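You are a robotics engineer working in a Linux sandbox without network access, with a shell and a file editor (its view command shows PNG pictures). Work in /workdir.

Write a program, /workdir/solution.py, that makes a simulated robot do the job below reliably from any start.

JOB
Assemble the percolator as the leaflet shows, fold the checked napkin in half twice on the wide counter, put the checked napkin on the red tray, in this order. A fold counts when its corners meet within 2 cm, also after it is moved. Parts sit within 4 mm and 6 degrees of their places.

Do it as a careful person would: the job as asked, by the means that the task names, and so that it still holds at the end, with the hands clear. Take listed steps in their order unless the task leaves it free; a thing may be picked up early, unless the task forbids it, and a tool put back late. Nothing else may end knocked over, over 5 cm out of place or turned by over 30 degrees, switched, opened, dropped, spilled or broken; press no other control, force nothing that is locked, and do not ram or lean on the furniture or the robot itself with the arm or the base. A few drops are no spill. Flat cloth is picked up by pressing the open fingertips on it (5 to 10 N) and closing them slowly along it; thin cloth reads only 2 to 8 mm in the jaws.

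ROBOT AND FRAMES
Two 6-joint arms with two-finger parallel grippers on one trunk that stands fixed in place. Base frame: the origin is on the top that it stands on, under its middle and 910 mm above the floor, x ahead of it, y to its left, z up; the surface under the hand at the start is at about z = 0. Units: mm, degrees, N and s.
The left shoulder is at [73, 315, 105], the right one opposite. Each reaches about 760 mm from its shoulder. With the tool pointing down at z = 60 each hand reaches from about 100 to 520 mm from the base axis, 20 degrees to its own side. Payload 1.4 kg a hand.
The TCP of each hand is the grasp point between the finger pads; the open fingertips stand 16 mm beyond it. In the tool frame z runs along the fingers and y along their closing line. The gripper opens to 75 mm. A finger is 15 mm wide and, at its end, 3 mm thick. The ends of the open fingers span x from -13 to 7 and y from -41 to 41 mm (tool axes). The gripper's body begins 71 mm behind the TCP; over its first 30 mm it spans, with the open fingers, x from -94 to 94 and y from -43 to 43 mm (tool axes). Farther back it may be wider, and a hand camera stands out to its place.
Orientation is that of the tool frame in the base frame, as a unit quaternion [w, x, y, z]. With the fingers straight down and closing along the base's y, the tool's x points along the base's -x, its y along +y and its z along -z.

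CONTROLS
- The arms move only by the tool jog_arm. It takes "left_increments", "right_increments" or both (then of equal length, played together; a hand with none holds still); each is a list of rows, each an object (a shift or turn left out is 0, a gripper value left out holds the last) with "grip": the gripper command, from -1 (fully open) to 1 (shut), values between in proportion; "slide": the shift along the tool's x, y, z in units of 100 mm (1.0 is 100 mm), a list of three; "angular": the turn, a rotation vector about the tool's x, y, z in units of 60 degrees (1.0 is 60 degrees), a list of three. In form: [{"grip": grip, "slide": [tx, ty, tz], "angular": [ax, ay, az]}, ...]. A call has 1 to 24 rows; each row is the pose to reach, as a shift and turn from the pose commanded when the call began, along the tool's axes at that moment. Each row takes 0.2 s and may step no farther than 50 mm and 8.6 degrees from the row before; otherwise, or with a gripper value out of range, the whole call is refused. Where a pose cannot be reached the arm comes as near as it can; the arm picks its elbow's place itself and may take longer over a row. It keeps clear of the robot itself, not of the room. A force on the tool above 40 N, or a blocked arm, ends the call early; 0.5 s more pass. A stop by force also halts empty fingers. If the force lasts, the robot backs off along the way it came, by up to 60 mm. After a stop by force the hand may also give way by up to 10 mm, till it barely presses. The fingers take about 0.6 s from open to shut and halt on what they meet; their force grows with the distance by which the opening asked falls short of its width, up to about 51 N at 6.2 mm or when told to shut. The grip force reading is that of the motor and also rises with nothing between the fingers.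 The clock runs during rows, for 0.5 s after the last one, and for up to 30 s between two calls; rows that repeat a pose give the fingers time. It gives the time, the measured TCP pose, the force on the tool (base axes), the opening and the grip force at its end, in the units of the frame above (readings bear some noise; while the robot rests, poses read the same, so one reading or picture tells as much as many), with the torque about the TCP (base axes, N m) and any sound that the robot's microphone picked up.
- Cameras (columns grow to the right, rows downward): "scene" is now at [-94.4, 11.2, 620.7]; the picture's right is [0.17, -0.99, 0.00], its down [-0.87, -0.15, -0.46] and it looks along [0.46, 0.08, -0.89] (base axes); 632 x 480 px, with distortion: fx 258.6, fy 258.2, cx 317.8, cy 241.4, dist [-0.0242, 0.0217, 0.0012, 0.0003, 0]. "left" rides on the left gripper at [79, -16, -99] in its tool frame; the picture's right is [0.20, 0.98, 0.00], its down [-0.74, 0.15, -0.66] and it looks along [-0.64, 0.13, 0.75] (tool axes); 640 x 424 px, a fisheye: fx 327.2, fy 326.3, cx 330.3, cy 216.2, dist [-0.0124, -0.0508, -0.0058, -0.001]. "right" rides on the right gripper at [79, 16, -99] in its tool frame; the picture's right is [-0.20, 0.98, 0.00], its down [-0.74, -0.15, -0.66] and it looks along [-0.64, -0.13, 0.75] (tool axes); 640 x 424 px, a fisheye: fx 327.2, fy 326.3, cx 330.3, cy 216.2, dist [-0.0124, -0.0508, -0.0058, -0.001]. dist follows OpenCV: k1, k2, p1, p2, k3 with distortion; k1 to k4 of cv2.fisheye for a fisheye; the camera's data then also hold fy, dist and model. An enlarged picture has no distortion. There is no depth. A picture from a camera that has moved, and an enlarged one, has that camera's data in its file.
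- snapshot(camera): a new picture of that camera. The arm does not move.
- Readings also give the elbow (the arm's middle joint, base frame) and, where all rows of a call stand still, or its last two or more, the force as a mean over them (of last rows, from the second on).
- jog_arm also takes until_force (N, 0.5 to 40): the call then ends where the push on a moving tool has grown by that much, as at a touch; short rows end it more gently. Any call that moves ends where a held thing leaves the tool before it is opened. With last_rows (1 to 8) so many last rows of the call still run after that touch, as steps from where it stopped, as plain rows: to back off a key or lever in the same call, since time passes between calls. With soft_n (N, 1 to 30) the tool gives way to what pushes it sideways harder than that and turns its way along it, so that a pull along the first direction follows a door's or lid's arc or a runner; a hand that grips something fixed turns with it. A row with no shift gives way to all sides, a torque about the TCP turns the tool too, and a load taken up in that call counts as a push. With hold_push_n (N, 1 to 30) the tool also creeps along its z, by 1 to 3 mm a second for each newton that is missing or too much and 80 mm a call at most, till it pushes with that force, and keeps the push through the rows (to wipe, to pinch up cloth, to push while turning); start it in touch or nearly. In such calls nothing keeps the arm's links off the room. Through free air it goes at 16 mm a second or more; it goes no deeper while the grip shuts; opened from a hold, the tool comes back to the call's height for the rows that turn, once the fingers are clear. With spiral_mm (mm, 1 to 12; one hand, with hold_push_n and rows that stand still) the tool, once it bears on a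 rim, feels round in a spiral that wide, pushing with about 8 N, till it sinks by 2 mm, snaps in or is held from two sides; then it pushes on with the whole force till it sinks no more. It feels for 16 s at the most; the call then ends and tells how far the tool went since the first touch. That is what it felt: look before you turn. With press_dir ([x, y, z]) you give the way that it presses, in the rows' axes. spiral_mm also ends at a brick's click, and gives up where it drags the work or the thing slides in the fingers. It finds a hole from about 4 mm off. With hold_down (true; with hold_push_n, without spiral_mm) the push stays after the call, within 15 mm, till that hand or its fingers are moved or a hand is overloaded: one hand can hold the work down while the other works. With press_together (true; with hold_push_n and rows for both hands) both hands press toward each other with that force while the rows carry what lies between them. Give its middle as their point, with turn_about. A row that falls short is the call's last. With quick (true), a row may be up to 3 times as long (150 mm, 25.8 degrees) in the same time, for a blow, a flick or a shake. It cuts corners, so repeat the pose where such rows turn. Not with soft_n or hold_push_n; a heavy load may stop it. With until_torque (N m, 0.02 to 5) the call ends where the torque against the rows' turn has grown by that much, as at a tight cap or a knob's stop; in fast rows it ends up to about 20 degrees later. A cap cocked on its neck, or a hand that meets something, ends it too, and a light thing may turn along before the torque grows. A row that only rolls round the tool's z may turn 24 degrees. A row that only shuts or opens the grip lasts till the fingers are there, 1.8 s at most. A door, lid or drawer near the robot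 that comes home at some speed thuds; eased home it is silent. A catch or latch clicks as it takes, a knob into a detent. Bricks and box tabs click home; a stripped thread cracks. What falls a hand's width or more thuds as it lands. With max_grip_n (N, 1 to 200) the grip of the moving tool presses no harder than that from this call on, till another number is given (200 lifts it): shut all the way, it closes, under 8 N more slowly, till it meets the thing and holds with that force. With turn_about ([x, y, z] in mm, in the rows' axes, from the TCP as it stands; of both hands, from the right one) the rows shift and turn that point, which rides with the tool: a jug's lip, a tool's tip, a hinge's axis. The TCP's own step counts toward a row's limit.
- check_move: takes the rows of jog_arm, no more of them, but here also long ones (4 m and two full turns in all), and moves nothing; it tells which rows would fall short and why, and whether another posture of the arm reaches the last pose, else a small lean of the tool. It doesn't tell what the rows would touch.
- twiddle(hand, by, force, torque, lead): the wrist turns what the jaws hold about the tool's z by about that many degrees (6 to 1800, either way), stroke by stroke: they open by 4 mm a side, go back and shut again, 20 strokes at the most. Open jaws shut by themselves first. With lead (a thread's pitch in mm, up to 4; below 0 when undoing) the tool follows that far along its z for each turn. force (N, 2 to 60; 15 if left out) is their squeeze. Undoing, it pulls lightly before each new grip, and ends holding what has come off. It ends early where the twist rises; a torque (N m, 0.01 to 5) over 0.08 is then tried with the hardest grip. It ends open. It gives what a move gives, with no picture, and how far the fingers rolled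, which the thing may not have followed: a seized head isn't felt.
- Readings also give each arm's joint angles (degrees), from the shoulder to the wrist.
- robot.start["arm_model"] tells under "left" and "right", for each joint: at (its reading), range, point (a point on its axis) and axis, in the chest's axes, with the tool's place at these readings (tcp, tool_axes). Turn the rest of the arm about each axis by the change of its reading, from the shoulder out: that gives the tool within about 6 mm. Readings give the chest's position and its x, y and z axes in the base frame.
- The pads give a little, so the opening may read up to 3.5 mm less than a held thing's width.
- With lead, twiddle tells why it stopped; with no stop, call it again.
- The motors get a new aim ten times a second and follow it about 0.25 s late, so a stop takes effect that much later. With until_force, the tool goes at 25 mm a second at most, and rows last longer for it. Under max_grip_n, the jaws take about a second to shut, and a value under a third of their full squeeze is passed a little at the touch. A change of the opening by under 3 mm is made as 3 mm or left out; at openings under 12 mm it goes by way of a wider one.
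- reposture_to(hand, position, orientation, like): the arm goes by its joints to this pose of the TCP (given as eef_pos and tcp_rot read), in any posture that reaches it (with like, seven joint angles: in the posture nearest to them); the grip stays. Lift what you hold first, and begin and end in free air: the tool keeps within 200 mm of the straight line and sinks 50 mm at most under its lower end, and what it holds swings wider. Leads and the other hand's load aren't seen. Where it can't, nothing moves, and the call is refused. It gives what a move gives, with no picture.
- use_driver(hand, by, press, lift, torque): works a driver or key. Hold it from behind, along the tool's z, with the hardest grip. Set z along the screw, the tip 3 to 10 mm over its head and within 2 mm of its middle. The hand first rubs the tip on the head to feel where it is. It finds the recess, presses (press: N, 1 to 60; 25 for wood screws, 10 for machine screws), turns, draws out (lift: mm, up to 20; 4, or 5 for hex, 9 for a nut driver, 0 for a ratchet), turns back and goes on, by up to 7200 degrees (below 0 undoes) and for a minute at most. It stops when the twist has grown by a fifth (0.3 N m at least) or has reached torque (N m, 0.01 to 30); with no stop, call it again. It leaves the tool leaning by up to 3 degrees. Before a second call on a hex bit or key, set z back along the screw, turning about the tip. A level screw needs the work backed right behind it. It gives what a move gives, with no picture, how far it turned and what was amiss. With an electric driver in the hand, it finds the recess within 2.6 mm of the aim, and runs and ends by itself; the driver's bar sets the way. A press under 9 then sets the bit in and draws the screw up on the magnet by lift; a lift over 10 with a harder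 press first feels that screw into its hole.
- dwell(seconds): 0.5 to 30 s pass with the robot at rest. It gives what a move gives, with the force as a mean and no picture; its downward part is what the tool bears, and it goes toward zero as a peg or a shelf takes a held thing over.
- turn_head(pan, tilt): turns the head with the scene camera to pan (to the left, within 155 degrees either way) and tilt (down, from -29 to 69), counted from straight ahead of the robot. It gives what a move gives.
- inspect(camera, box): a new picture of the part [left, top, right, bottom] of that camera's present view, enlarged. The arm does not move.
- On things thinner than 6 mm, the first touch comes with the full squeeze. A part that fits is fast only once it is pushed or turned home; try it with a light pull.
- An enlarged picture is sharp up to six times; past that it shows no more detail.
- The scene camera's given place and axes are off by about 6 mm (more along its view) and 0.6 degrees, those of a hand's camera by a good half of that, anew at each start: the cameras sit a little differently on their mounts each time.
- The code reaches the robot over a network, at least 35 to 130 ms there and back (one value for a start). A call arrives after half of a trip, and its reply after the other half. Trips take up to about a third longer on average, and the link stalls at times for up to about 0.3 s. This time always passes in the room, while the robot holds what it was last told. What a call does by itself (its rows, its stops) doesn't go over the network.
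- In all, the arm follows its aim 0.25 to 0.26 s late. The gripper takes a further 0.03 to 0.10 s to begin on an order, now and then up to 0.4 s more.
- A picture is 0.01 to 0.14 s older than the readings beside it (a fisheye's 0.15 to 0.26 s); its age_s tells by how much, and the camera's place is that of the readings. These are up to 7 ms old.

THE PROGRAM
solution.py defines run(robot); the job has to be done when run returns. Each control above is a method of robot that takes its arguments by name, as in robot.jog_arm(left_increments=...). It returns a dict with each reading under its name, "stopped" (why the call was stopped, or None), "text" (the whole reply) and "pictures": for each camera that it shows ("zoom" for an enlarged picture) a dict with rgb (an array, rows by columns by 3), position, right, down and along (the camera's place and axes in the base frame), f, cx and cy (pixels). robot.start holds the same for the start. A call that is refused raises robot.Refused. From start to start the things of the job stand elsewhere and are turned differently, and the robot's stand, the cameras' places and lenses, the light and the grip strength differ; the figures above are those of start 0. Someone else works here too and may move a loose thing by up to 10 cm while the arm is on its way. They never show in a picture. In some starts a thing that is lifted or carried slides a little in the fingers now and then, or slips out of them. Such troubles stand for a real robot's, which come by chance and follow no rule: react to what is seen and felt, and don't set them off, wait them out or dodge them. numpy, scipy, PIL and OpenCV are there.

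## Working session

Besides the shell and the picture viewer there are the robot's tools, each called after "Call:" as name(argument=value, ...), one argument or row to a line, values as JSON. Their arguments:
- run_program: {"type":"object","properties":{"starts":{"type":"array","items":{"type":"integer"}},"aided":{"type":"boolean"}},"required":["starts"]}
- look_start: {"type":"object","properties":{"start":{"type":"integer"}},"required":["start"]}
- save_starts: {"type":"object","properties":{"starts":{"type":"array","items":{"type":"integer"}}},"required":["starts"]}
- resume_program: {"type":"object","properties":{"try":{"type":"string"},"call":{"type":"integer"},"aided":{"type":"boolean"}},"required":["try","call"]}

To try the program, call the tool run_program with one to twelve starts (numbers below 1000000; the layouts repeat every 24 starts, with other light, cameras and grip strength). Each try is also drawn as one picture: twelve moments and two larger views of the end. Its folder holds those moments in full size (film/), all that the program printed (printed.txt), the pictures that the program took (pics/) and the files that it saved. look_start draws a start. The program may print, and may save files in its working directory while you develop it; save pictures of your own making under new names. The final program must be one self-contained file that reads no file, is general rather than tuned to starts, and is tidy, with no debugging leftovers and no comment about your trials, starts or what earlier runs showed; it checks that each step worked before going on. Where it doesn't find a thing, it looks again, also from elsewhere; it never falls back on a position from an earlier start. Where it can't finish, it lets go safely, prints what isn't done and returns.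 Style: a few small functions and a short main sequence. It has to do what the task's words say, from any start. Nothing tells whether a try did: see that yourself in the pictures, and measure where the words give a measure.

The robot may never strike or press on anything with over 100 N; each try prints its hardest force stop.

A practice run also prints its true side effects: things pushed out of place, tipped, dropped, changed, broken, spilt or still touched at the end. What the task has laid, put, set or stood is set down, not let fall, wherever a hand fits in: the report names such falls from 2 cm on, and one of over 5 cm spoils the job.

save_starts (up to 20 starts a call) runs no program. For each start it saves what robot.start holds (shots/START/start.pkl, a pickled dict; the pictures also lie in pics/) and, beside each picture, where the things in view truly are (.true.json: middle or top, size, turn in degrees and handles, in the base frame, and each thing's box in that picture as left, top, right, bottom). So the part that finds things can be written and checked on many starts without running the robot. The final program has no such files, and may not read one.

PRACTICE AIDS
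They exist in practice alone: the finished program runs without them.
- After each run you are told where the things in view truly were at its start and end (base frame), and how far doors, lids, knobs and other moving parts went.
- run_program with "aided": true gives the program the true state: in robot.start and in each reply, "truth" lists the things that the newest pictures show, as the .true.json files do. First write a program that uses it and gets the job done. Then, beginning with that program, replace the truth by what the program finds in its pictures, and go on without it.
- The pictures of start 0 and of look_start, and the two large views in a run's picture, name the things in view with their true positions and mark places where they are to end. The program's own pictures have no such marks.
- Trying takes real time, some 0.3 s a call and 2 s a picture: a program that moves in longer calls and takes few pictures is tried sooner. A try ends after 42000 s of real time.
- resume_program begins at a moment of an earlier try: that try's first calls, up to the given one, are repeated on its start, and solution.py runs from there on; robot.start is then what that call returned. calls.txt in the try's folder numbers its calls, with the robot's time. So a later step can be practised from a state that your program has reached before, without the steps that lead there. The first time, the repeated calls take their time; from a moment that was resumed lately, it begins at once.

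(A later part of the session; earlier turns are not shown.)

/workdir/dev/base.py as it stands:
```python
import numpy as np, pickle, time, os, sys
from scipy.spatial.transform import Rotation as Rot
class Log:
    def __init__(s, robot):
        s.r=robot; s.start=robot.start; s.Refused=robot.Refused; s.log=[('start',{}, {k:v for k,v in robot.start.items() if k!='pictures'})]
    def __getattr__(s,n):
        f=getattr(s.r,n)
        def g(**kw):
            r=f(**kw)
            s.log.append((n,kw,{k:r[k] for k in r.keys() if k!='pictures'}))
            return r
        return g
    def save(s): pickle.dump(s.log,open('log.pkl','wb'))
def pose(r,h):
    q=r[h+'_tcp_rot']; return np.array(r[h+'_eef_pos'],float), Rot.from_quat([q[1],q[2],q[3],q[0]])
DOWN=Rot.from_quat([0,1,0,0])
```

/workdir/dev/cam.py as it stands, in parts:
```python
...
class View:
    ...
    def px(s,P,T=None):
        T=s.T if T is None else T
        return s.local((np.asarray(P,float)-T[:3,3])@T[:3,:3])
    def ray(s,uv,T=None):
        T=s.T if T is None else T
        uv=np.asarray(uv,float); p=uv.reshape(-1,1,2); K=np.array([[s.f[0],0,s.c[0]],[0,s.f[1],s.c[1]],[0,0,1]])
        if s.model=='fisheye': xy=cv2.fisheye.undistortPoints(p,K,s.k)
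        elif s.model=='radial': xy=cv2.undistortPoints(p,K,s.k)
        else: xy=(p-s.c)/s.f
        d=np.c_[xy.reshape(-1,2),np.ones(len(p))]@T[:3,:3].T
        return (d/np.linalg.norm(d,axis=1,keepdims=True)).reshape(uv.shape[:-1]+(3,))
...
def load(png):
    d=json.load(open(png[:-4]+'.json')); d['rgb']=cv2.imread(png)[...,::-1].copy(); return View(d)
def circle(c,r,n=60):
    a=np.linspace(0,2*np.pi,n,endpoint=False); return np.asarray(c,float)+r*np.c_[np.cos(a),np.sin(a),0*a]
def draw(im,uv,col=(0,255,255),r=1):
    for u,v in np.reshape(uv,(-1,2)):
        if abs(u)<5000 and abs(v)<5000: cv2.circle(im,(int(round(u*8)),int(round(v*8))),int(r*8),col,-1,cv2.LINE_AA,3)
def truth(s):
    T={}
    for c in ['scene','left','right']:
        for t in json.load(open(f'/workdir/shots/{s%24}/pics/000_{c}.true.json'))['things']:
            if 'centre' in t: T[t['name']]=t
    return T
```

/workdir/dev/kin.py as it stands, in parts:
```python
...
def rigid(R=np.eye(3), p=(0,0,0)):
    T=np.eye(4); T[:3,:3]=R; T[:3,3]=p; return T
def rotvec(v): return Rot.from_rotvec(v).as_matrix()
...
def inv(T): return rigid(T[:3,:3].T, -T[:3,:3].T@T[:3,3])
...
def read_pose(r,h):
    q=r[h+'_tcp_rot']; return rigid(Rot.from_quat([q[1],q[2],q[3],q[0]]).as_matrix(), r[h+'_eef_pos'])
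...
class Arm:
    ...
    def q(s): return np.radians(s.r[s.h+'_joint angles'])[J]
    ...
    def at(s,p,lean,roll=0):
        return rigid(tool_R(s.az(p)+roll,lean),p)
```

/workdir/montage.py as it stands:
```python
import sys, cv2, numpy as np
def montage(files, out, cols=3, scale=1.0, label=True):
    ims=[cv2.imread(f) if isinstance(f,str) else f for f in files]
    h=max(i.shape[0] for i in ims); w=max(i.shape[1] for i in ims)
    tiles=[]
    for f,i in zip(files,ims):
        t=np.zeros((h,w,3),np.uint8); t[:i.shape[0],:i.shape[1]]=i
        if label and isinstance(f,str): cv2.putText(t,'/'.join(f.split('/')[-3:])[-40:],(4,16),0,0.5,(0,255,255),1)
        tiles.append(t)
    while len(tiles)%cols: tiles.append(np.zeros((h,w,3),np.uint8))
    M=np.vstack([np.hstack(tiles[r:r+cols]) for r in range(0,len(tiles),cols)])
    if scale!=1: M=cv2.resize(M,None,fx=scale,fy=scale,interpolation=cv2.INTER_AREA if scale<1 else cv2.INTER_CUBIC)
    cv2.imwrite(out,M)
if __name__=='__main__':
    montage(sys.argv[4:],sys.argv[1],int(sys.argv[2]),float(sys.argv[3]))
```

View /workdir/pics/m.png

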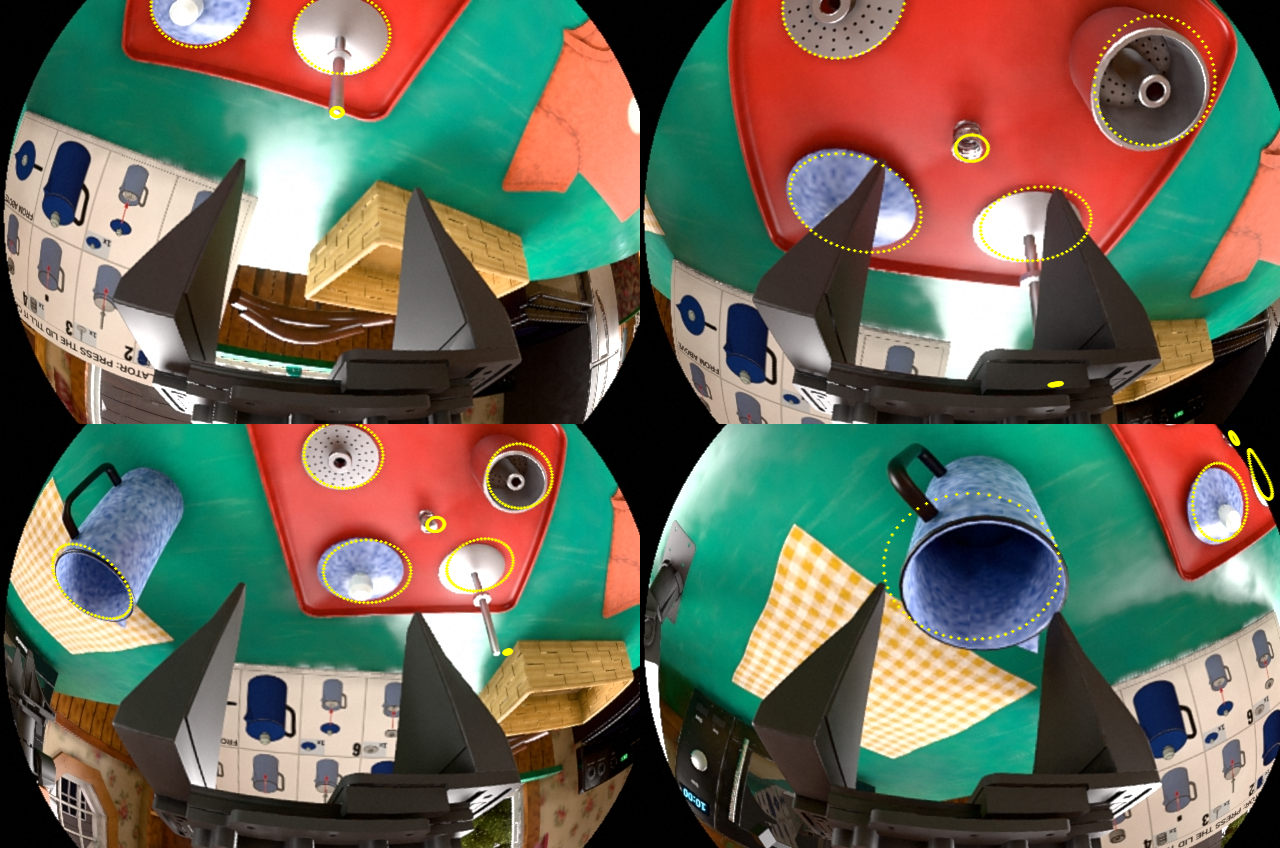

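```bash
cd /workdir; cat >> dev/cam.py <<'E'

def sample(img,uv):
    uv=np.asarray(uv,np.float32); sh=uv.shape[:-1]; m=uv.reshape(-1,sh[-1],2)
    out=cv2.remap(img,m[...,0],m[...,1],cv2.INTER_LINEAR,borderMode=cv2.BORDER_CONSTANT,borderValue=(np.nan,)*4)
    return out.reshape(sh+img.shape[2:])
def normals(uv):
    t=np.roll(uv,-1,-2)-np.roll(uv,1,-2); n=np.stack([t[...,1],-t[...,0]],-1); n/=np.linalg.norm(n,axis=-1,keepdims=True)+1e-9
    s=np.sign(np.sum((uv-uv.mean(-2,keepdims=True))*n,axis=(-1,-2),keepdims=True)); return n*s
def edge_offsets(img,uv,n,w,pol=0):
    t=np.arange(-w-1,w+1.01,0.5); prof=sample(img,uv[:,None]+t[None,:,None]*n[:,None])
    g=prof[:,2:]-prof[:,:-2]; t=t[1:-1]
    g=np.linalg.norm(g,axis=-1) if g.ndim==3 else (np.abs(g) if pol==0 else g*pol)
    g=np.nan_to_num(g); k=np.argmax((g*np.exp(-0.5*(t/w)**2))[:,1:-1],1)+1; i=np.arange(len(k))
    a,b,c=g[i,k-1],g[i,k],g[i,k+1]
    return t[k]+0.5*np.clip(0.5*(a-c)/np.minimum(a-2*b+c,-1e-9),-1,1), b
def fit(v,curves,x0,sig,ws,dbg=None):
    """curves(x) -> list of (uv, img, pol, keep)"""
    x=np.array(x0,float); x0=x.copy(); sig=np.array(sig,float)
    for w in ws:
        C=curves(x); tg=[]
        for uv,img,pol,keep in C:
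            n=normals(uv); d,s=edge_offsets(img,uv,n,w,pol)
            ok=(s>0.3*np.percentile(s,70))&(s>0)&keep
            tg.append((uv+d[:,None]*n,n,ok))
        def res(x):
            return np.concatenate([np.sum((c[0]-t)*n,1)[ok] for c,(t,n,ok) in zip(curves(x),tg)])
        for it in range(3):
            r=res(x); Jm=np.array([(res(x+1e-3*s*e)-r)/1e-3 for s,e in zip(sig,np.eye(len(x)))]).T
            W=1/(1+(r/max(0.25*w,0.5))**2)**2/max(0.25*w,0.5)**2*0.3
            x=x-sig*np.linalg.solve((Jm.T*W)@Jm+np.eye(len(x)),(Jm.T*W)@r+(x-x0)/sig)
    r=res(x)
    if dbg is not None:
        for (t,n,ok),c in zip(tg,curves(x)): draw(dbg,c[0],(0,255,255),1); draw(dbg,t[ok],(255,0,0),1)
    return x,r
E
cat > dev/dims.py <<'E'
from cam import *
import sys
sys.path.insert(0,'/workdir'); from montage import montage
np.set_printoptions(precision=2,suppress=True)
T=truth(1); out=[]
def ell(c,a,b,th=0):
    t=np.linspace(0,2*np.pi,90,endpoint=False); return np.array(c)+np.c_[a*np.cos(t),b*np.sin(t)]@np.array([[np.cos(th),np.sin(th)],[-np.sin(th),np.cos(th)]])
def go(f,name,rings,r0,z0,ws=(6,3,2,1.5)):
    v=load(f'/workdir/runs/006_start1/pics/{f}.png'); im=v.rgb[...,::-1].copy(); img=cv2.GaussianBlur(v.rgb.astype(np.float32),(0,0),0.8)
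    E=[]
    for c,a,b,th in rings:
        x,r=fit(v,lambda x:[(ell(x[:2],x[2],x[3],x[4]),img,0,True)],[*c,a,b,th],[10,10,10,10,.3],ws,im); E.append(ell(x[:2],x[2],x[3],x[4]))
    # pose from first ring
    def dist(P,R,r,z,uv):
        d=v.ray(uv)@R; o=(v.T[:3,3]-P)@R; q=o+d*((z-o[2])/d[:,2:]); return np.hypot(q[:,0],q[:,1])-r
    s=least_squares(lambda x:dist(x[:3],rotvec([x[3],x[4],0]),r0,z0,E[0]),T[name]['centre'][:2]+[0,0,0])
    P=s.x[:3];R=rotvec([s.x[3],s.x[4],0]); print(name,'pose',P,np.degrees(s.x[3:]),T[name]['centre'])
    for e in E[1:]:
        s=least_squares(lambda x:dist(P,R,x[0],x[1],e),[10,z0]); print('   r,z',s.x,'rms',np.std(s.fun).round(2))
    out.append(im)
go('007_zoom','pump stem',[((332,62),155,162,0),((328,340),17,14,0),((332,156),41,35,0)],37,6)
go('015_zoom','coil spring',[((313,315),43,36,0),((313,315),36,30,0)],7.5,20,(3,2,1.5))
go('023_zoom','coffee strainer',[((320,340),176,144,0),((319,345),160,129,0),((320,352),46,38,0),((319,353),28,23,0)],29,40,(4,3,2,1.5))
go('031_zoom','spreader disc',[((316,306),174,147,0),((316,357),53,44,0),((316,358),31,25,0)],30,6,(4,3,2,1.5))
go('039_zoom','percolator lid',[((330,210),231,212,0),((330,352),42,35,0),((330,328),69,58,0)],43,14,(4,3,2,1.5))
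go('047_zoom','percolator',[((363,335),247,200,-0.05),((364,338),236,188,-0.05),((365,343),229,186,-0.05)],42,115,(4,3,2,1.5))
montage(out,'/workdir/pics/m.png',3,0.8)
E
cd dev; python3 dims.py
```

```text
pump stem pose [382.83 368.19  -1.27] [-0.99  0.52] [380.0, 369.0, 56.0]
   r,z [  2.86 107.43] rms 0.22
   r,z [ 8.14 43.13] rms 0.58
coil spring pose [329.11 308.52 -10.74] [-4.18 -3.55] [319.0, 310.0, 12.0]
   r,z [ 6.4  20.59] rms 0.2
coffee strainer pose [257.92 367.76  -3.32] [-1.23 -0.08] [254.0, 368.0, 22.0]
   r,z [26.17 40.29] rms 0.32
   r,z [ 7.77 37.91] rms 0.15
   r,z [ 4.66 38.11] rms 0.17
spreader disc pose [265.62 234.96  -3.56] [-0.64  1.28] [261.0, 237.0, 10.0]
   r,z [ 9.13 14.6 ] rms 0.25
   r,z [ 5.12 15.25] rms 0.0
percolator lid pose [387.31 250.85  -4.32] [-0.82  0.21] [385.0, 251.0, 24.0]
   r,z [ 6.98 46.78] rms 0.12
   r,z [11.59 41.14] rms 0.08
percolator pose [280.45  47.52   0.27] [-0.69  1.  ] [271.0, 50.0, 58.0]
   r,z [ 39.75 115.85] rms 0.12
   r,z [ 38.69 116.41] rms 0.36
```

View /workdir/pics/m.png

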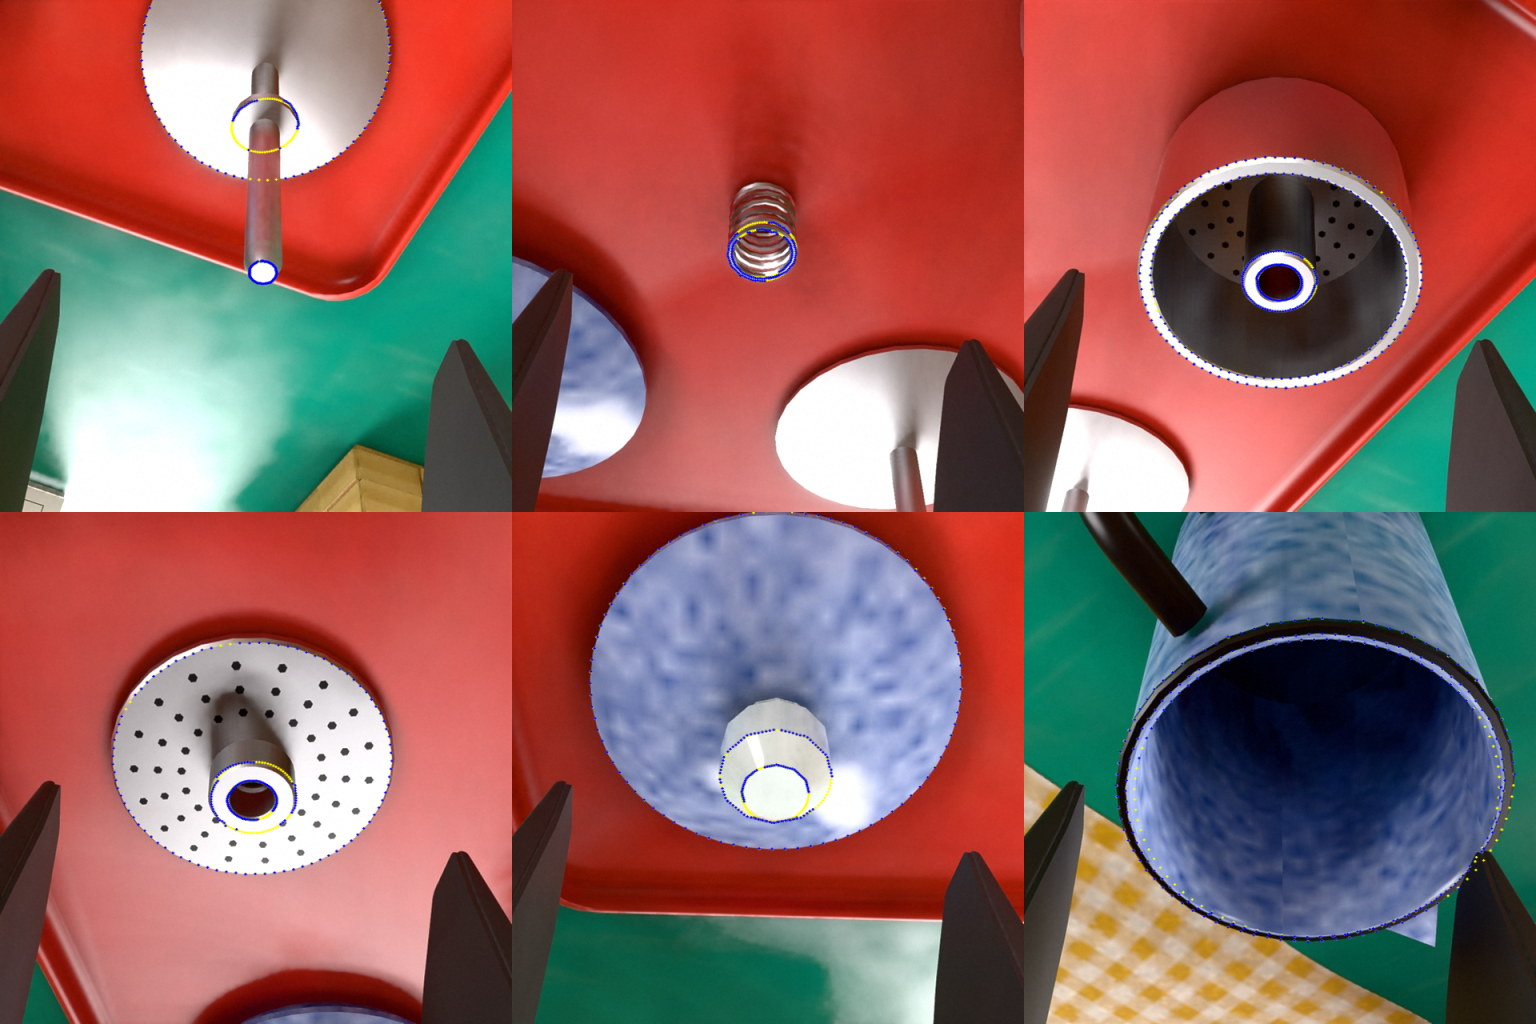

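```bash
cd /workdir
cat > solution.py <<'E'
import sys; sys.path.insert(0,'/workdir/dev')
from base import Log
from kin import *
from cam import View
def run(robot):
    robot=Log(robot)
    tr={t['name']:t for t in robot.start['truth'] if 'centre' in t}
    L=Arm(robot,'left'); b=L.k.base
    p=L.T[:3,3].copy(); p[2]=190
    L.go(L.at(p,20))
    def pol(az,r,z): return [b[0]+r*np.cos(np.radians(az)),b[1]+r*np.sin(np.radians(az)),z]
    L.go([L.at(pol(a,300,200),20) for a in np.linspace(L.az(p),75,4)])
    v=View(robot.snapshot(camera='scene')['pictures']['scene'])
    tray=np.array(tr['red tray']['centre']); pot=np.array(tr['percolator']['centre'])
    for c,w in [(tray,62),(pot,40)]:
        u=v.px(c); robot.inspect(camera='scene',box=[int(u[0]-w*1.3),int(u[1]-w),int(u[0]+w*1.3),int(u[1]+w)])
    a0=L.az(tray); a1=L.az(pot); r0=np.linalg.norm(tray[:2]-b); r1=np.linalg.norm(pot[:2]-b)
    L.go([L.at(pol(a,200,200),15) for a in np.linspace(75,a0,4)])
    for az,r,z,lean,roll in [(a0,r0-110,200,16,0),(a0,r0-70,160,3,0),(a0+10,r0-40,165,5,30),(a0-10,r0-40,165,5,-30),(a0,r0-30,230,20,0),(a0-15,r0,170,12,0),((a0+a1)/2,r0-60,180,10,0),((a0+a1)/2,r0-60,180,10,25),(a1+15,r1-120,200,16,0),(a1,r1-80,210,22,20),(a1,r1,170,22,0),(a0,r0-90,160,25,0)]:
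        L.go(L.at(pol(az,r,z),lean,roll)); robot.snapshot(camera='left')
    robot.save()
E
```

```text
(no output)
```

Call:
run_program(
  starts=[2,6,10,14],
  aided=true,
)

```text
start 2: the program ran to its end; ended at 31 s after 30 calls; force stops 0; side effects: none; picture: runs/007_start2/film.png
truly, at the start (base frame, mm): percolator middle [431.0, 58.0, 58.0], turned 157.0 degrees; pump stem middle [255.0, 235.0, 56.0], turned 179.0 degrees; coil spring middle [320.0, 289.0, 12.0], turned 179.0 degrees; coffee strainer middle [381.0, 226.0, 22.0], turned 179.0 degrees; spreader disc middle [383.0, 358.0, 10.0], turned 179.0 degrees; percolator lid middle [259.0, 353.0, 24.0], turned 179.0 degrees; checked napkin middle [412.0, -269.0, 0.0], its own corners [[240.0, -87.0, 1.0], [234.0, -430.0, 1.0], [575.0, -442.0, 1.0], [582.0, -100.0, 1.0]], 100% lying open; wide counter top [400.0, 20.0, 0.0], turned -90.0 degrees; red tray top [316.0, 294.0, 4.0], turned 179.0 degrees; red tray middle [316.0, 294.0, 6.0], turned 179.0 degrees; microwave door middle [481.0, -543.0, 144.0], turned to 0.0 degrees (shut 0.0, open 100.0); microwave time dial middle [236.0, -518.0, 149.0], turned to 0.0 degrees (shut 0.0, open 330.0); microwave stop button middle [258.0, -527.0, 47.0], slid to -0.0 (shut 0.0, open 2.0); microwave start button middle [214.0, -527.0, 47.0], slid to -0.0 (shut 0.0, open 2.0); percolator leaflet middle [741.0, 104.0, 133.0], turned -89.0 degrees; splint basket middle [630.0, 630.0, 43.0], turned -180.0 degrees
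truly, at the end (base frame, mm): percolator middle [431.0, 58.0, 58.0], turned 157.0 degrees; pump stem middle [255.0, 235.0, 56.0], turned 179.0 degrees; coil spring middle [320.0, 289.0, 12.0], turned 179.0 degrees; coffee strainer middle [381.0, 226.0, 22.0], turned 179.0 degrees; spreader disc middle [383.0, 358.0, 10.0], turned 179.0 degrees; percolator lid middle [259.0, 353.0, 24.0], turned 179.0 degrees; checked napkin middle [412.0, -269.0, 0.0], its own corners [[240.0, -87.0, 1.0], [234.0, -430.0, 1.0], [575.0, -442.0, 1.0], [582.0, -100.0, 1.0]], 100% lying open; wide counter top [400.0, 20.0, 0.0], turned -90.0 degrees; red tray top [316.0, 294.0, 4.0], turned 179.0 degrees; red tray middle [316.0, 294.0, 6.0], turned 179.0 degrees; microwave door middle [481.0, -543.0, 144.0], turned to 0.0 degrees (shut 0.0, open 100.0); microwave time dial middle [236.0, -518.0, 149.0], turned to 0.0 degrees (shut 0.0, open 330.0); microwave stop button middle [258.0, -527.0, 47.0], slid to -0.0 (shut 0.0, open 2.0); microwave start button middle [214.0, -527.0, 47.0], slid to -0.0 (shut 0.0, open 2.0); microwave turntable middle [472.0, -713.0, 49.0], turned to 0.0 degrees (shut 0.0, open 90.0)
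truly, parts that move: microwave door turns from 0 (shut) to 100 (open) degrees: 0 at the start, 0 to 0 on the way, 0 at the end; microwave time dial turns from 0 (shut) to 330 (open) degrees: 0 at the start, 0 to 0 on the way, 0 at the end; microwave stop button slides from 0 (shut) to 2 (open) mm: -0 at the start, -0 to -0 on the way, -0 at the end; microwave start button slides from 0 (shut) to 2 (open) mm: -0 at the start, -0 to -0 on the way, -0 at the end; microwave turntable turns from 0 (shut) to 90 (open) degrees: 0 at the start, 0 to 0 on the way, 0 at the end

start 6: the program ran to its end; ended at 30 s after 30 calls; force stops 0; side effects: none; picture: runs/007_start6/film.png
truly, at the start (base frame, mm): percolator middle [397.0, 113.0, 58.0], turned 34.0 degrees; pump stem middle [277.0, 458.0, 56.0], turned 101.0 degrees; coil spring middle [344.0, 405.0, 12.0], turned 101.0 degrees; coffee strainer middle [295.0, 333.0, 22.0], turned 101.0 degrees; spreader disc middle [425.0, 357.0, 10.0], turned 101.0 degrees; percolator lid middle [393.0, 478.0, 24.0], turned 101.0 degrees; checked napkin middle [400.0, -146.0, 0.0], its own corners [[220.0, 28.0, 1.0], [229.0, -316.0, 1.0], [571.0, -312.0, 1.0], [562.0, 31.0, 1.0]], 100% lying open; wide counter top [400.0, 70.0, 0.0], turned -90.0 degrees; red tray top [347.0, 410.0, 4.0], turned 101.0 degrees; red tray middle [347.0, 410.0, 6.0], turned 101.0 degrees; microwave door middle [481.0, -493.0, 144.0], turned to 0.0 degrees (shut 0.0, open 100.0); microwave time dial middle [236.0, -468.0, 149.0], turned to 0.0 degrees (shut 0.0, open 330.0); microwave stop button middle [258.0, -477.0, 47.0], slid to -0.0 (shut 0.0, open 2.0); microwave start button middle [214.0, -477.0, 47.0],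 slid to -0.0 (shut 0.0, open 2.0); orange t-shirt middle [195.0, 794.0, 2.0], its own corners (two of the hem, then the upper outer ends) [[362.0, 1025.0, 2.0], [29.0, 1025.0, 2.0], [-57.0, 679.0, 3.0], [447.0, 679.0, 3.0]], the middle of its top edge [195.0, 591.0, 2.0], 100% lying open; microwave turntable middle [472.0, -663.0, 49.0], turned to 0.0 degrees (shut 0.0, open 90.0)
truly, at the end (base frame, mm): percolator middle [397.0, 113.0, 58.0], turned 34.0 degrees; pump stem middle [291.0, 431.0, 56.0], turned 101.0 degrees; coil spring middle [344.0, 405.0, 12.0], turned 101.0 degrees; coffee strainer middle [295.0, 333.0, 22.0], turned 101.0 degrees; spreader disc middle [425.0, 357.0, 10.0], turned 101.0 degrees; percolator lid middle [393.0, 478.0, 24.0], turned 101.0 degrees; checked napkin middle [400.0, -146.0, 0.0], its own corners [[220.0, 28.0, 1.0], [229.0, -316.0, 1.0], [571.0, -312.0, 1.0], [562.0, 31.0, 1.0]], 100% lying open; wide counter top [400.0, 70.0, 0.0], turned -90.0 degrees; red tray top [347.0, 410.0, 4.0], turned 101.0 degrees; red tray middle [347.0, 410.0, 6.0], turned 101.0 degrees; microwave door middle [481.0, -493.0, 144.0], turned to 0.0 degrees (shut 0.0, open 100.0); microwave time dial middle [236.0, -468.0, 149.0], turned to 0.0 degrees (shut 0.0, open 330.0); microwave stop button middle [258.0, -477.0, 47.0], slid to -0.0 (shut 0.0, open 2.0); microwave start button middle [214.0, -477.0, 47.0], slid to -0.0 (shut 0.0, open 2.0); percolator leaflet middle [627.0, 272.0, 133.0], turned -90.0 degrees; microwave turntable middle [472.0, -663.0, 49.0], turned to 0.0 degrees (shut 0.0, open 90.0)
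truly, parts that move: microwave door turns from 0 (shut) to 100 (open) degrees: 0 at the start, 0 to 0 on the way, 0 at the end; microwave time dial turns from 0 (shut) to 330 (open) degrees: 0 at the start, 0 to 0 on the way, 0 at the end; microwave stop button slides from 0 (shut) to 2 (open) mm: -0 at the start, -0 to -0 on the way, -0 at the end; microwave start button slides from 0 (shut) to 2 (open) mm: -0 at the start, -0 to -0 on the way, -0 at the end; microwave turntable turns from 0 (shut) to 90 (open) degrees: 0 at the start, 0 to 0 on the way, 0 at the end

start 10: the program ran to its end; ended at 29 s after 30 calls; force stops 0; side effects: none; picture: runs/007_start10/film.png
truly, at the start (base frame, mm): percolator middle [355.0, 202.0, 58.0], turned 6.0 degrees; pump stem middle [195.0, 376.0, 56.0], turned 176.0 degrees; coil spring middle [263.0, 428.0, 12.0], turned 176.0 degrees; coffee strainer middle [320.0, 362.0, 22.0], turned 176.0 degrees; spreader disc middle [329.0, 494.0, 10.0], turned 176.0 degrees; percolator lid middle [205.0, 494.0, 24.0], turned 176.0 degrees; checked napkin middle [373.0, -142.0, 0.0], its own corners [[209.0, 47.0, 1.0], [188.0, -295.0, 1.0], [529.0, -323.0, 1.0], [550.0, 19.0, 1.0]], 100% lying open; wide counter top [400.0, 120.0, 0.0], turned -90.0 degrees; red tray top [259.0, 432.0, 4.0], turned 176.0 degrees; microwave door middle [481.0, -443.0, 144.0], turned to 0.0 degrees (shut 0.0, open 100.0); microwave stop button middle [258.0, -427.0, 47.0], slid to -0.0 (shut 0.0, open 2.0); red tray middle [259.0, 432.0, 6.0], turned 176.0 degrees; microwave start button middle [214.0, -427.0, 47.0], slid to -0.0 (shut 0.0, open 2.0); orange t-shirt middle [195.0, 844.0, 2.0], its own corners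 (two of the hem, then the upper outer ends) [[362.0, 1075.0, 2.0], [29.0, 1075.0, 2.0], [-57.0, 729.0, 3.0], [447.0, 729.0, 3.0]], the middle of its top edge [195.0, 641.0, 2.0], 100% lying open; microwave turntable middle [472.0, -614.0, 49.0], turned to 0.0 degrees (shut 0.0, open 90.0); toaster cancel button middle [-10.0, -445.0, 38.0], slid to -0.0 (shut 0.0, open 2.0)
truly, at the end (base frame, mm): percolator middle [355.0, 202.0, 58.0], turned 6.0 degrees; pump stem middle [195.0, 376.0, 56.0], turned 176.0 degrees; coil spring middle [263.0, 428.0, 12.0], turned 176.0 degrees; coffee strainer middle [320.0, 362.0, 22.0], turned 176.0 degrees; spreader disc middle [329.0, 494.0, 10.0], turned 176.0 degrees; percolator lid middle [205.0, 494.0, 24.0], turned 176.0 degrees; checked napkin middle [373.0, -142.0, 0.0], its own corners [[209.0, 47.0, 1.0], [188.0, -295.0, 1.0], [529.0, -323.0, 1.0], [550.0, 19.0, 1.0]], 100% lying open; wide counter top [400.0, 120.0, 0.0], turned -90.0 degrees; red tray top [259.0, 432.0, 4.0], turned 176.0 degrees; microwave door middle [481.0, -443.0, 144.0], turned to 0.0 degrees (shut 0.0, open 100.0); red tray middle [259.0, 432.0, 6.0], turned 176.0 degrees; microwave stop button middle [258.0, -427.0, 47.0], slid to -0.0 (shut 0.0, open 2.0); microwave start button middle [214.0, -427.0, 47.0], slid to -0.0 (shut 0.0, open 2.0); microwave turntable middle [472.0, -614.0, 49.0], turned to 0.0 degrees (shut 0.0, open 90.0); percolator leaflet middle [606.0, 335.0, 133.0], turned -104.0 degrees; toaster cancel button middle [-10.0, -445.0, 38.0], slid to -0.0 (shut 0.0, open 2.0)
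truly, parts that move: microwave door turns from 0 (shut) to 100 (open) degrees: 0 at the start, 0 to 0 on the way, 0 at the end; microwave stop button slides from 0 (shut) to 2 (open) mm: -0 at the start, -0 to -0 on the way, -0 at the end; microwave start button slides from 0 (shut) to 2 (open) mm: -0 at the start, -0 to -0 on the way, -0 at the end; microwave turntable turns from 0 (shut) to 90 (open) degrees: 0 at the start, 0 to 0 on the way, 0 at the end; toaster cancel button slides from 0 (shut) to 2 (open) mm: -0 at the start, -0 to -0 on the way, -0 at the end

start 14: the program ran to its end; ended at 33 s after 30 calls; force stops 0; side effects: none; picture: runs/007_start14/film.png
truly, at the start (base frame, mm): percolator middle [438.0, 12.0, 58.0], turned 94.0 degrees; pump stem middle [498.0, 330.0, 56.0], turned 14.0 degrees; coil spring middle [449.0, 260.0, 12.0], turned 14.0 degrees; coffee strainer middle [374.0, 305.0, 22.0], turned 14.0 degrees; spreader disc middle [406.0, 177.0, 10.0], turned 14.0 degrees; percolator lid middle [524.0, 215.0, 24.0], turned 14.0 degrees; checked napkin middle [421.0, -301.0, 0.0], its own corners [[258.0, -111.0, 1.0], [235.0, -453.0, 1.0], [575.0, -483.0, 1.0], [599.0, -141.0, 1.0]], 100% lying open; wide counter top [400.0, -30.0, 0.0], turned -90.0 degrees; red tray top [454.0, 257.0, 4.0], turned 14.0 degrees; red tray middle [454.0, 257.0, 6.0], turned 14.0 degrees; microwave door middle [481.0, -593.0, 144.0], turned to 0.0 degrees (shut 0.0, open 100.0); microwave time dial middle [236.0, -568.0, 149.0], turned to 0.0 degrees (shut 0.0, open 330.0); microwave stop button middle [258.0, -577.0, 47.0], slid to -0.0 (shut 0.0, open 2.0); microwave start button middle [214.0, -577.0, 47.0],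 slid to -0.0 (shut 0.0, open 2.0); splint basket middle [630.0, 580.0, 43.0], turned -180.0 degrees; percolator leaflet middle [737.0, -13.0, 133.0], turned -90.0 degrees
truly, at the end (base frame, mm): percolator middle [438.0, 12.0, 58.0], turned 94.0 degrees; pump stem middle [498.0, 330.0, 56.0], turned 14.0 degrees; coil spring middle [449.0, 260.0, 12.0], turned 14.0 degrees; coffee strainer middle [374.0, 305.0, 22.0], turned 14.0 degrees; spreader disc middle [406.0, 177.0, 10.0], turned 14.0 degrees; percolator lid middle [524.0, 215.0, 24.0], turned 14.0 degrees; checked napkin middle [421.0, -301.0, 0.0], its own corners [[258.0, -111.0, 1.0], [235.0, -453.0, 1.0], [575.0, -483.0, 1.0], [599.0, -141.0, 1.0]], 100% lying open; wide counter top [400.0, -30.0, 0.0], turned -90.0 degrees; red tray top [454.0, 257.0, 4.0], turned 14.0 degrees; red tray middle [454.0, 257.0, 6.0], turned 14.0 degrees; microwave door middle [481.0, -593.0, 144.0], turned to 0.0 degrees (shut 0.0, open 100.0); microwave time dial middle [236.0, -568.0, 149.0], turned to 0.0 degrees (shut 0.0, open 330.0); microwave stop button middle [258.0, -577.0, 47.0], slid to -0.0 (shut 0.0, open 2.0); microwave start button middle [214.0, -577.0, 47.0], slid to -0.0 (shut 0.0, open 2.0); splint basket middle [630.0, 580.0, 43.0], turned -180.0 degrees; percolator leaflet middle [737.0, -13.0, 133.0], turned -90.0 degrees
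truly, parts that move: microwave door turns from 0 (shut) to 100 (open) degrees: 0 at the start, 0 to 0 on the way, 0 at the end; microwave time dial turns from 0 (shut) to 330 (open) degrees: 0 at the start, 0 to 0 on the way, 0 at the end; microwave stop button slides from 0 (shut) to 2 (open) mm: -0 at the start, -0 to -0 on the way, -0 at the end; microwave start button slides from 0 (shut) to 2 (open) mm: -0 at the start, -0 to -0 on the way, -0 at the end
```

```bash
cd /workdir; cat > dev/pnp.py <<'E'
from cam import *
import sys,glob,pickle
sys.path.insert(0,'/workdir'); from montage import montage
np.set_printoptions(precision=1,suppress=True,linewidth=200)
def tray_outline(c,yaw,h=130,rc=18,z=10):
    pts=[]
    for k in range(4):
        a=np.radians(np.linspace(0,90,4))
        seg=np.vstack([np.c_[np.full(22,h),np.linspace(-h+rc+5,h-rc-5,22)],np.c_[h-rc+rc*np.cos(a),h-rc+rc*np.sin(a)]])
        t=np.radians(yaw+90*k); pts.append(seg@np.array([[np.cos(t),np.sin(t)],[-np.sin(t),np.cos(t)]]))
    P=np.vstack(pts)+c[:2]; return np.c_[P,np.full(len(P),z)]
def fmask(v):
    m=np.ones(v.rgb.shape[:2],np.uint8)
    cv2.fillPoly(m,[np.array([[243,150],[258,215],[235,424],[90,424],[105,290]]),np.array([[415,178],[398,215],[390,424],[540,424],[525,340]]),np.array([[0,345],[640,345],[640,424],[0,424]])],0)
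    return m
def solve(v,T,dbg=None):
    rgb=cv2.GaussianBlur(v.rgb.astype(np.float32),(0,0),0.8)
    red=(rgb[...,0]-rgb[...,1])/(rgb.sum(2)+30)*300
    pot=np.array(T['percolator']['centre'][:2]); y=np.radians(T['percolator']['yaw']); pot=pot+12.5*np.array([np.cos(y),np.sin(y)])
    m=fmask(v)
    def Tc(x): 
        return rigid(rotvec(np.radians(x[3:6]))@v.T[:3,:3],v.T[:3,3]+x[:3])
    def curves(x):
        t=Tc(x); out=[]
        items=[(circle(T['spreader disc']['centre'][:2]+[5.5],30.2),red,1),(circle(T['percolator lid']['centre'][:2]+[10],43),red,1),(circle(T['coffee strainer']['centre'][:2]+[40],26.2),rgb.sum(2)/3,1),(tray_outline(np.array(T['red tray']['centre']),T['red tray']['yaw']),red,-1),(circle(np.r_[pot+x[6:8],115],39.9),rgb[...,2].copy(),-1),(circle(np.r_[T['pump stem']['centre'][:2]+x[8:10],5.5],37),red,1)]
        for P,img,pol in items:
            uv=v.px(P,t); ii=np.clip(uv.round().astype(int),0,[639,423])
            out.append((uv,img,pol,(m[ii[:,1],ii[:,0]]>0)&(np.linalg.norm(uv-v.c,axis=1)<290)))
        return out
    x,r=fit(v,curves,np.zeros(10),[10,10,10,4,4,4,2,2,3,3],(25,15,10,6,4,3,2,2),dbg)
    return x,r,Tc(x)
if __name__=='__main__':
    D={};out=[]
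    for s in [2,6,10,14]:
        d=f'/workdir/runs/007_start{s}'; T=truth(s); log=pickle.load(open(d+'/log.pkl','rb'))
        rs=[log[i-1][2] for i,l in enumerate(log) if l[0]=='snapshot' and l[1]['camera']=='left']
        D[s]=(log[0][2],[]); print('start',s)
        for i,(f,r) in enumerate(zip(sorted(glob.glob(d+'/pics/*left.png'))[1:],rs)):
            v=load(f); im=v.rgb[...,::-1].copy(); x,res,Tc=solve(v,T,im)
            M=read_pose(r,'left'); Tt=Tc@inv(v.T)@M
            print(np.array(r['left_joint angles'])[J].round(0),'dp',Tt[:3,3]-M[:3,3],'dR',x[3:6],'tool',M[:3,:3].T@x[3:6],x[6:],len(res),np.median(np.abs(res)).round(2))
            D[s][1].append((np.array(r['left_joint angles'])[J],M,v.T,Tc,len(res),np.median(np.abs(res))))
            if i in(1,9): out.append(im)
    pickle.dump(D,open('pnp.pkl','wb'))
    montage(out,'/workdir/pics/m.png',4,0.7)
E
cd dev; python3 pnp.py
```

```text
start 2
[  1. -28. 107.  85.  90.  -1.] dp [ 3.6 -8.3 -5.7] dR [-3.   4.2  2.1] tool [ 2.4  4.1 -2.9] [1.7 2.5 1.2 0.6] 321 0.28
[  1. -12. 107.  82.  90.  -0.] dp [ 3.4 -6.9 -2.5] dR [-2.6  4.1  3. ] tool [ 2.6  4.  -3.1] [1.1 2.8 0.3 0.4] 310 0.31
[-12.  -7. 102.  81.  92.  26.] dp [ 2.5 -6.5 -1.2] dR [-4.2  1.9  1.7] tool [ 2.   4.1 -1.9] [0.  0.  0.4 1.1] 257 0.35
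[ 15.  -7. 101.  81.  88. -26.] dp [-7.7  0.3 -3.8] dR [-2.2  2.5  3.1] tool [ 3.   0.4 -3.4] [ 0.5  0.2 -1.4  0.7] 299 0.46
[  1. -13.  91.  82.  90.  -1.] dp [-5.7 -8.8 -7.4] dR [-2.8  2.4  1.7] tool [ 2.1  2.2 -2.6] [ 0.9 -1.1  1.2 -0.1] 288 0.52
[16. -4. 97. 75. 90.  0.] dp [-4.2 -2.6 -4.6] dR [-1.2  2.8  2.9] tool [ 1.2  2.4 -3.3] [ 0.7 -0.4  1.2 -0.6] 278 0.48
[ 17. -14. 104.  80.  90.  -0.] dp [-3.1 -0.7 -5.1] dR [-1.7  3.2  2.1] tool [ 2.1  2.5 -2.5] [ 0.   0.  -0.3  0.9] 302 0.46
[ 16. -15. 104.  82.  94.  22.] dp [ 2.1 -3.6 -5.4] dR [-1.   4.1  2.1] tool [ 0.2  4.2 -2.1] [-0.6  2.1  0.4  0.2] 323 0.37
[18.  8. 78. 78. 91.  0.] dp [-5.5 -1.3 -6.2] dR [-0.8  2.4  3.1] tool [ 0.6  2.  -3.3] [0.5 0.  0.  0. ] 215 0.47
[34. 13. 69. 77. 97. 19.] dp [ -3.9   4.6 -10.2] dR [0.2 2.9 2.3] tool [-0.4  2.9 -2.3] [-0.2  0.6  0.   0. ] 174 0.38
[34. 30. 57. 71. 90.  0.] dp [ -0.6   4.1 -13.7] dR [-0.1  4.5  0.4] tool [ 2.2  3.7 -1.3] [ 0.2 -0.1  0.   0. ] 69 0.23
[  0. -35. 121.  69.  90.  -1.] dp [ 4.1 -8.5 -7.6] dR [-3.1  4.2  1.3] tool [ 2.4  4.1 -2.5] [0.8 2.8 1.3 0.7] 312 0.33
start 6
[-21. -18. 102.  81.  90.   0.] dp [-2.8 -4.4 -5. ] dR [-2.5  0.8  1.2] tool [ 1.7  1.6 -1.7] [ 0.   0.   2.  -0.5] 319 0.48
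[-21.  -1.  97.  80.  90.   0.] dp [-3.9 -4.9 -0.2] dR [-2.5  0.6  1.3] tool [ 2.   1.5 -1.4] [ 0.   0.   3.1 -5.4] 287 0.58
[-34.   4.  91.  81.  92.  27.] dp [ 4.1 -9.   1.4] dR [-2.8  1.4  0.9] tool [ 0.1  3.1 -1. ] [ 0.   0.  -0.5  0.5] 215 0.42
[ -8.   4.  90.  81.  88. -27.] dp [-4.5  1.  -0.8] dR [-2.   2.1  1.5] tool [ 2.4  1.4 -1.7] [-1.4  0.4 -0.4  1. ] 312 0.49
[-21.  -3.  83.  80.  90.  -0.] dp [ 1.9 -9.1 -4.3] dR [-2.   2.3  1.4] tool [ 0.5  2.8 -1.7] [ 0.   0.  -2.   0.1] 213 0.45
[-6.  7. 86. 75. 90.  0.] dp [-4.4 -0.5 -1.6] dR [-2.3  2.1  1.1] tool [ 1.7  2.4 -1.5] [-0.8  0.2 -0.9  1.5] 242 0.52
[ 4. -4. 95. 79. 90. -0.] dp [-3.2  0.5 -1.6] dR [-1.3  2.2  1.2] tool [ 1.2  2.1 -1.5] [-1.7  1.1 -2.5  2.3] 323 0.59
[ 3. -4. 95. 80. 94. 23.] dp [-3.5 -2.8  0.3] dR [-1.6  2.4  0.8] tool [ 0.5  2.8 -0.9] [-1.7  0.3 -0.9  1.2] 304 0.45
[14. -4. 91. 78. 91.  0.] dp [-3.5  4.  -3.1] dR [-0.9  2.7  1.3] tool [ 1.1  2.5 -1.6] [-1.8  0.8 -1.  -0.4] 279 0.56
[30.  0. 85. 75. 98. 20.] dp [-1.8  1.4 -5.7] dR [0.5 2.9 1.4] tool [-0.6  3.  -1.2] [-2.1 -1.   0.   0. ] 234 0.53
[29. 15. 78. 66. 90.  0.] dp [-2.8  5.9 -7. ] dR [0.8 2.2 2.6] tool [-0.7  2.3 -2.5] [-0.1  0.6  0.   0. ] 65 0.28
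[-21. -24. 117.  62.  90.   0.] dp [-2.1 -6.3 -6.7] dR [-2.3  0.8  0.5] tool [ 1.5  1.6 -1.3] [ 0.   0.  -1.  -0.2] 284 0.68
start 10
[-33. -32. 109.  86.  90.  -0.] dp [-2.2 -6.4 -1.2] dR [-1.7  2.  -0.8] tool [0.5 2.6 0.7] [-1.   2.2  1.   1.4] 354 0.45
[-33. -16. 110.  83.  90.   0.] dp [-2.9 -8.8  0.9] dR [-1.3  1.7 -1.1] tool [0.1 2.1 1.1] [-0.4 -0.1  0.1  0.7] 296 0.46
[-47. -11. 104.  82.  92.  26.] dp [  1.4 -12.2  -0.2] dR [-2.3  1.3 -1.1] tool [-0.4  2.5  1.1] [0.  0.  0.3 1.9] 255 0.47
[-20. -11. 104.  82.  88. -26.] dp [-4.6 -1.   1.3] dR [-1.1  2.1 -0.5] tool [1.3 1.9 0.4] [-0.8 -0.5  2.5  0.9] 308 0.46
[-34. -17.  94.  83.  89.  -1.] dp [-5.7 -6.7 -1.9] dR [-2.1  1.8 -1. ] tool [1.  2.6 0.6] [0.1 0.9 0.  0. ] 264 0.51
[-19.  -8. 101.  75.  90.   1.] dp [-6.4 -3.3  0.4] dR [-1.2  2.1 -0.7] tool [0.5 2.3 0.6] [-0.2  0.5  1.3  1.3] 294 0.52
[ -8. -18. 106.  82.  90.  -1.] dp [-4.7  0.   0. ] dR [-0.6  2.3 -0.3] tool [0.3 2.4 0.3] [-0.6 -0.4  2.4  1. ] 341 0.4
[ -9. -18. 106.  82.  94.  23.] dp [-6.3 -2.2 -0.9] dR [-0.6  1.9 -0.9] tool [-0.3  1.9  1. ] [-2.3  1.2  0.2  1.9] 350 0.45
[  3. -20. 103.  82.  90.   0.] dp [-7.5  4.  -0.1] dR [ 0.1  2.2 -0.5] tool [0.2 2.2 0.5] [-0.4 -0.9  1.5  1.6] 280 0.4
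[ 21. -16.  98.  77.  98.  20.] dp [-0.8  3.4 -4.6] dR [ 1.8  3.2 -0.1] tool [-1.7  3.2  0.7] [-2.1  1.1  2.8  1.4] 250 0.42
[19. -2. 96. 64. 91.  0.] dp [-2.9  4.5 -5.6] dR [2.1 2.  0.9] tool [-1.6  2.6 -0.3] [0.3 1.3 0.  0. ] 103 0.21
[-33. -40. 124.  71.  90.   0.] dp [-2.7 -7.9 -4.2] dR [-1.5  2.3 -1.1] tool [0.5 2.8 1. ] [0.3 1.2 3.  1.5] 324 0.48
start 14
[ 6.  0. 86. 78. 90. -0.] dp [-0.4  2.1 -1.4] dR [ 2.2  0.4 -0.7] tool [-1.9  0.7  1.3] [-0.2  1.6 -0.3 -1.2] 348 0.32
[ 6. 20. 72. 84. 90. -0.] dp [ 0.3  1.8 -1.1] dR [ 2.   0.3 -1.3] tool [-1.9  0.5  1.4] [ 0.5  2.3 -1.  -1.2] 285 0.3
[-6. 25. 63. 87. 92. 27.] dp [-1.3  0.9 -1.7] dR [ 1.2  1.1 -1.4] tool [-1.5  0.3  1.5] [ 0.   0.  -1.3 -0.8] 206 0.35
[ 18.  26.  63.  86.  88. -28.] dp [ 3.5  4.2 -1.2] dR [ 1.7 -0.  -0.9] tool [-1.1  1.2  1. ] [ 0.2  0.  -1.5 -1.2] 248 0.23
[ 7. 18. 58. 84. 90.  0.] dp [-0.1  1.  -3.7] dR [ 2.1  0.5 -0.8] tool [-1.7  0.8  1.4] [ 1.3  2.  -1.3 -1.2] 212 0.26
[21. 29. 56. 82. 90.  0.] dp [ 1.2  3.9 -2. ] dR [ 2.2 -0.1 -0.8] tool [-1.8  0.7  1.3] [ 0.6  0.9 -0.7 -1.3] 282 0.25
[22. 17. 72. 81. 90. -0.] dp [ 1.8  3.8 -1.8] dR [ 2.1 -0.2 -0.7] tool [-1.9  0.6  1.1] [-0.1  1.1 -0.8 -1.2] 341 0.34
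[21. 16. 72. 82. 94. 24.] dp [ 0.3  1.8 -2.4] dR [ 2.1  0.1 -1.2] tool [-1.8  0.1  1.5] [ 0.1  0.7 -0.7 -1.4] 372 0.35
[22. 16. 68. 80. 90.  0.] dp [ 2.   3.  -2.2] dR [ 2.5 -0.  -0.8] tool [-2.1  0.9  1.4] [ 0.   0.7 -0.2 -0.9] 328 0.31
[38. 21. 59. 79. 97. 19.] dp [ 4.4  3.  -5.7] dR [ 2.7 -0.5 -0.6] tool [-2.3  0.4  1.5] [-1.4  0.1 -0.5 -1.6] 278 0.28
[38. 42. 35. 80. 91.  1.] dp [ 2.   4.9 -6.5] dR [ 1.9 -1.4 -0.2] tool [-2.1  0.1  1. ] [-0.2  1.7  0.   0. ] 111 0.24
[  6.  -4. 102.  58.  90.  -0.] dp [-1.5  2.  -2.5] dR [ 2.   0.2 -0.6] tool [-1.5  0.4  1.4] [-0.4  2.1 -1.1 -0.8] 308 0.34
```

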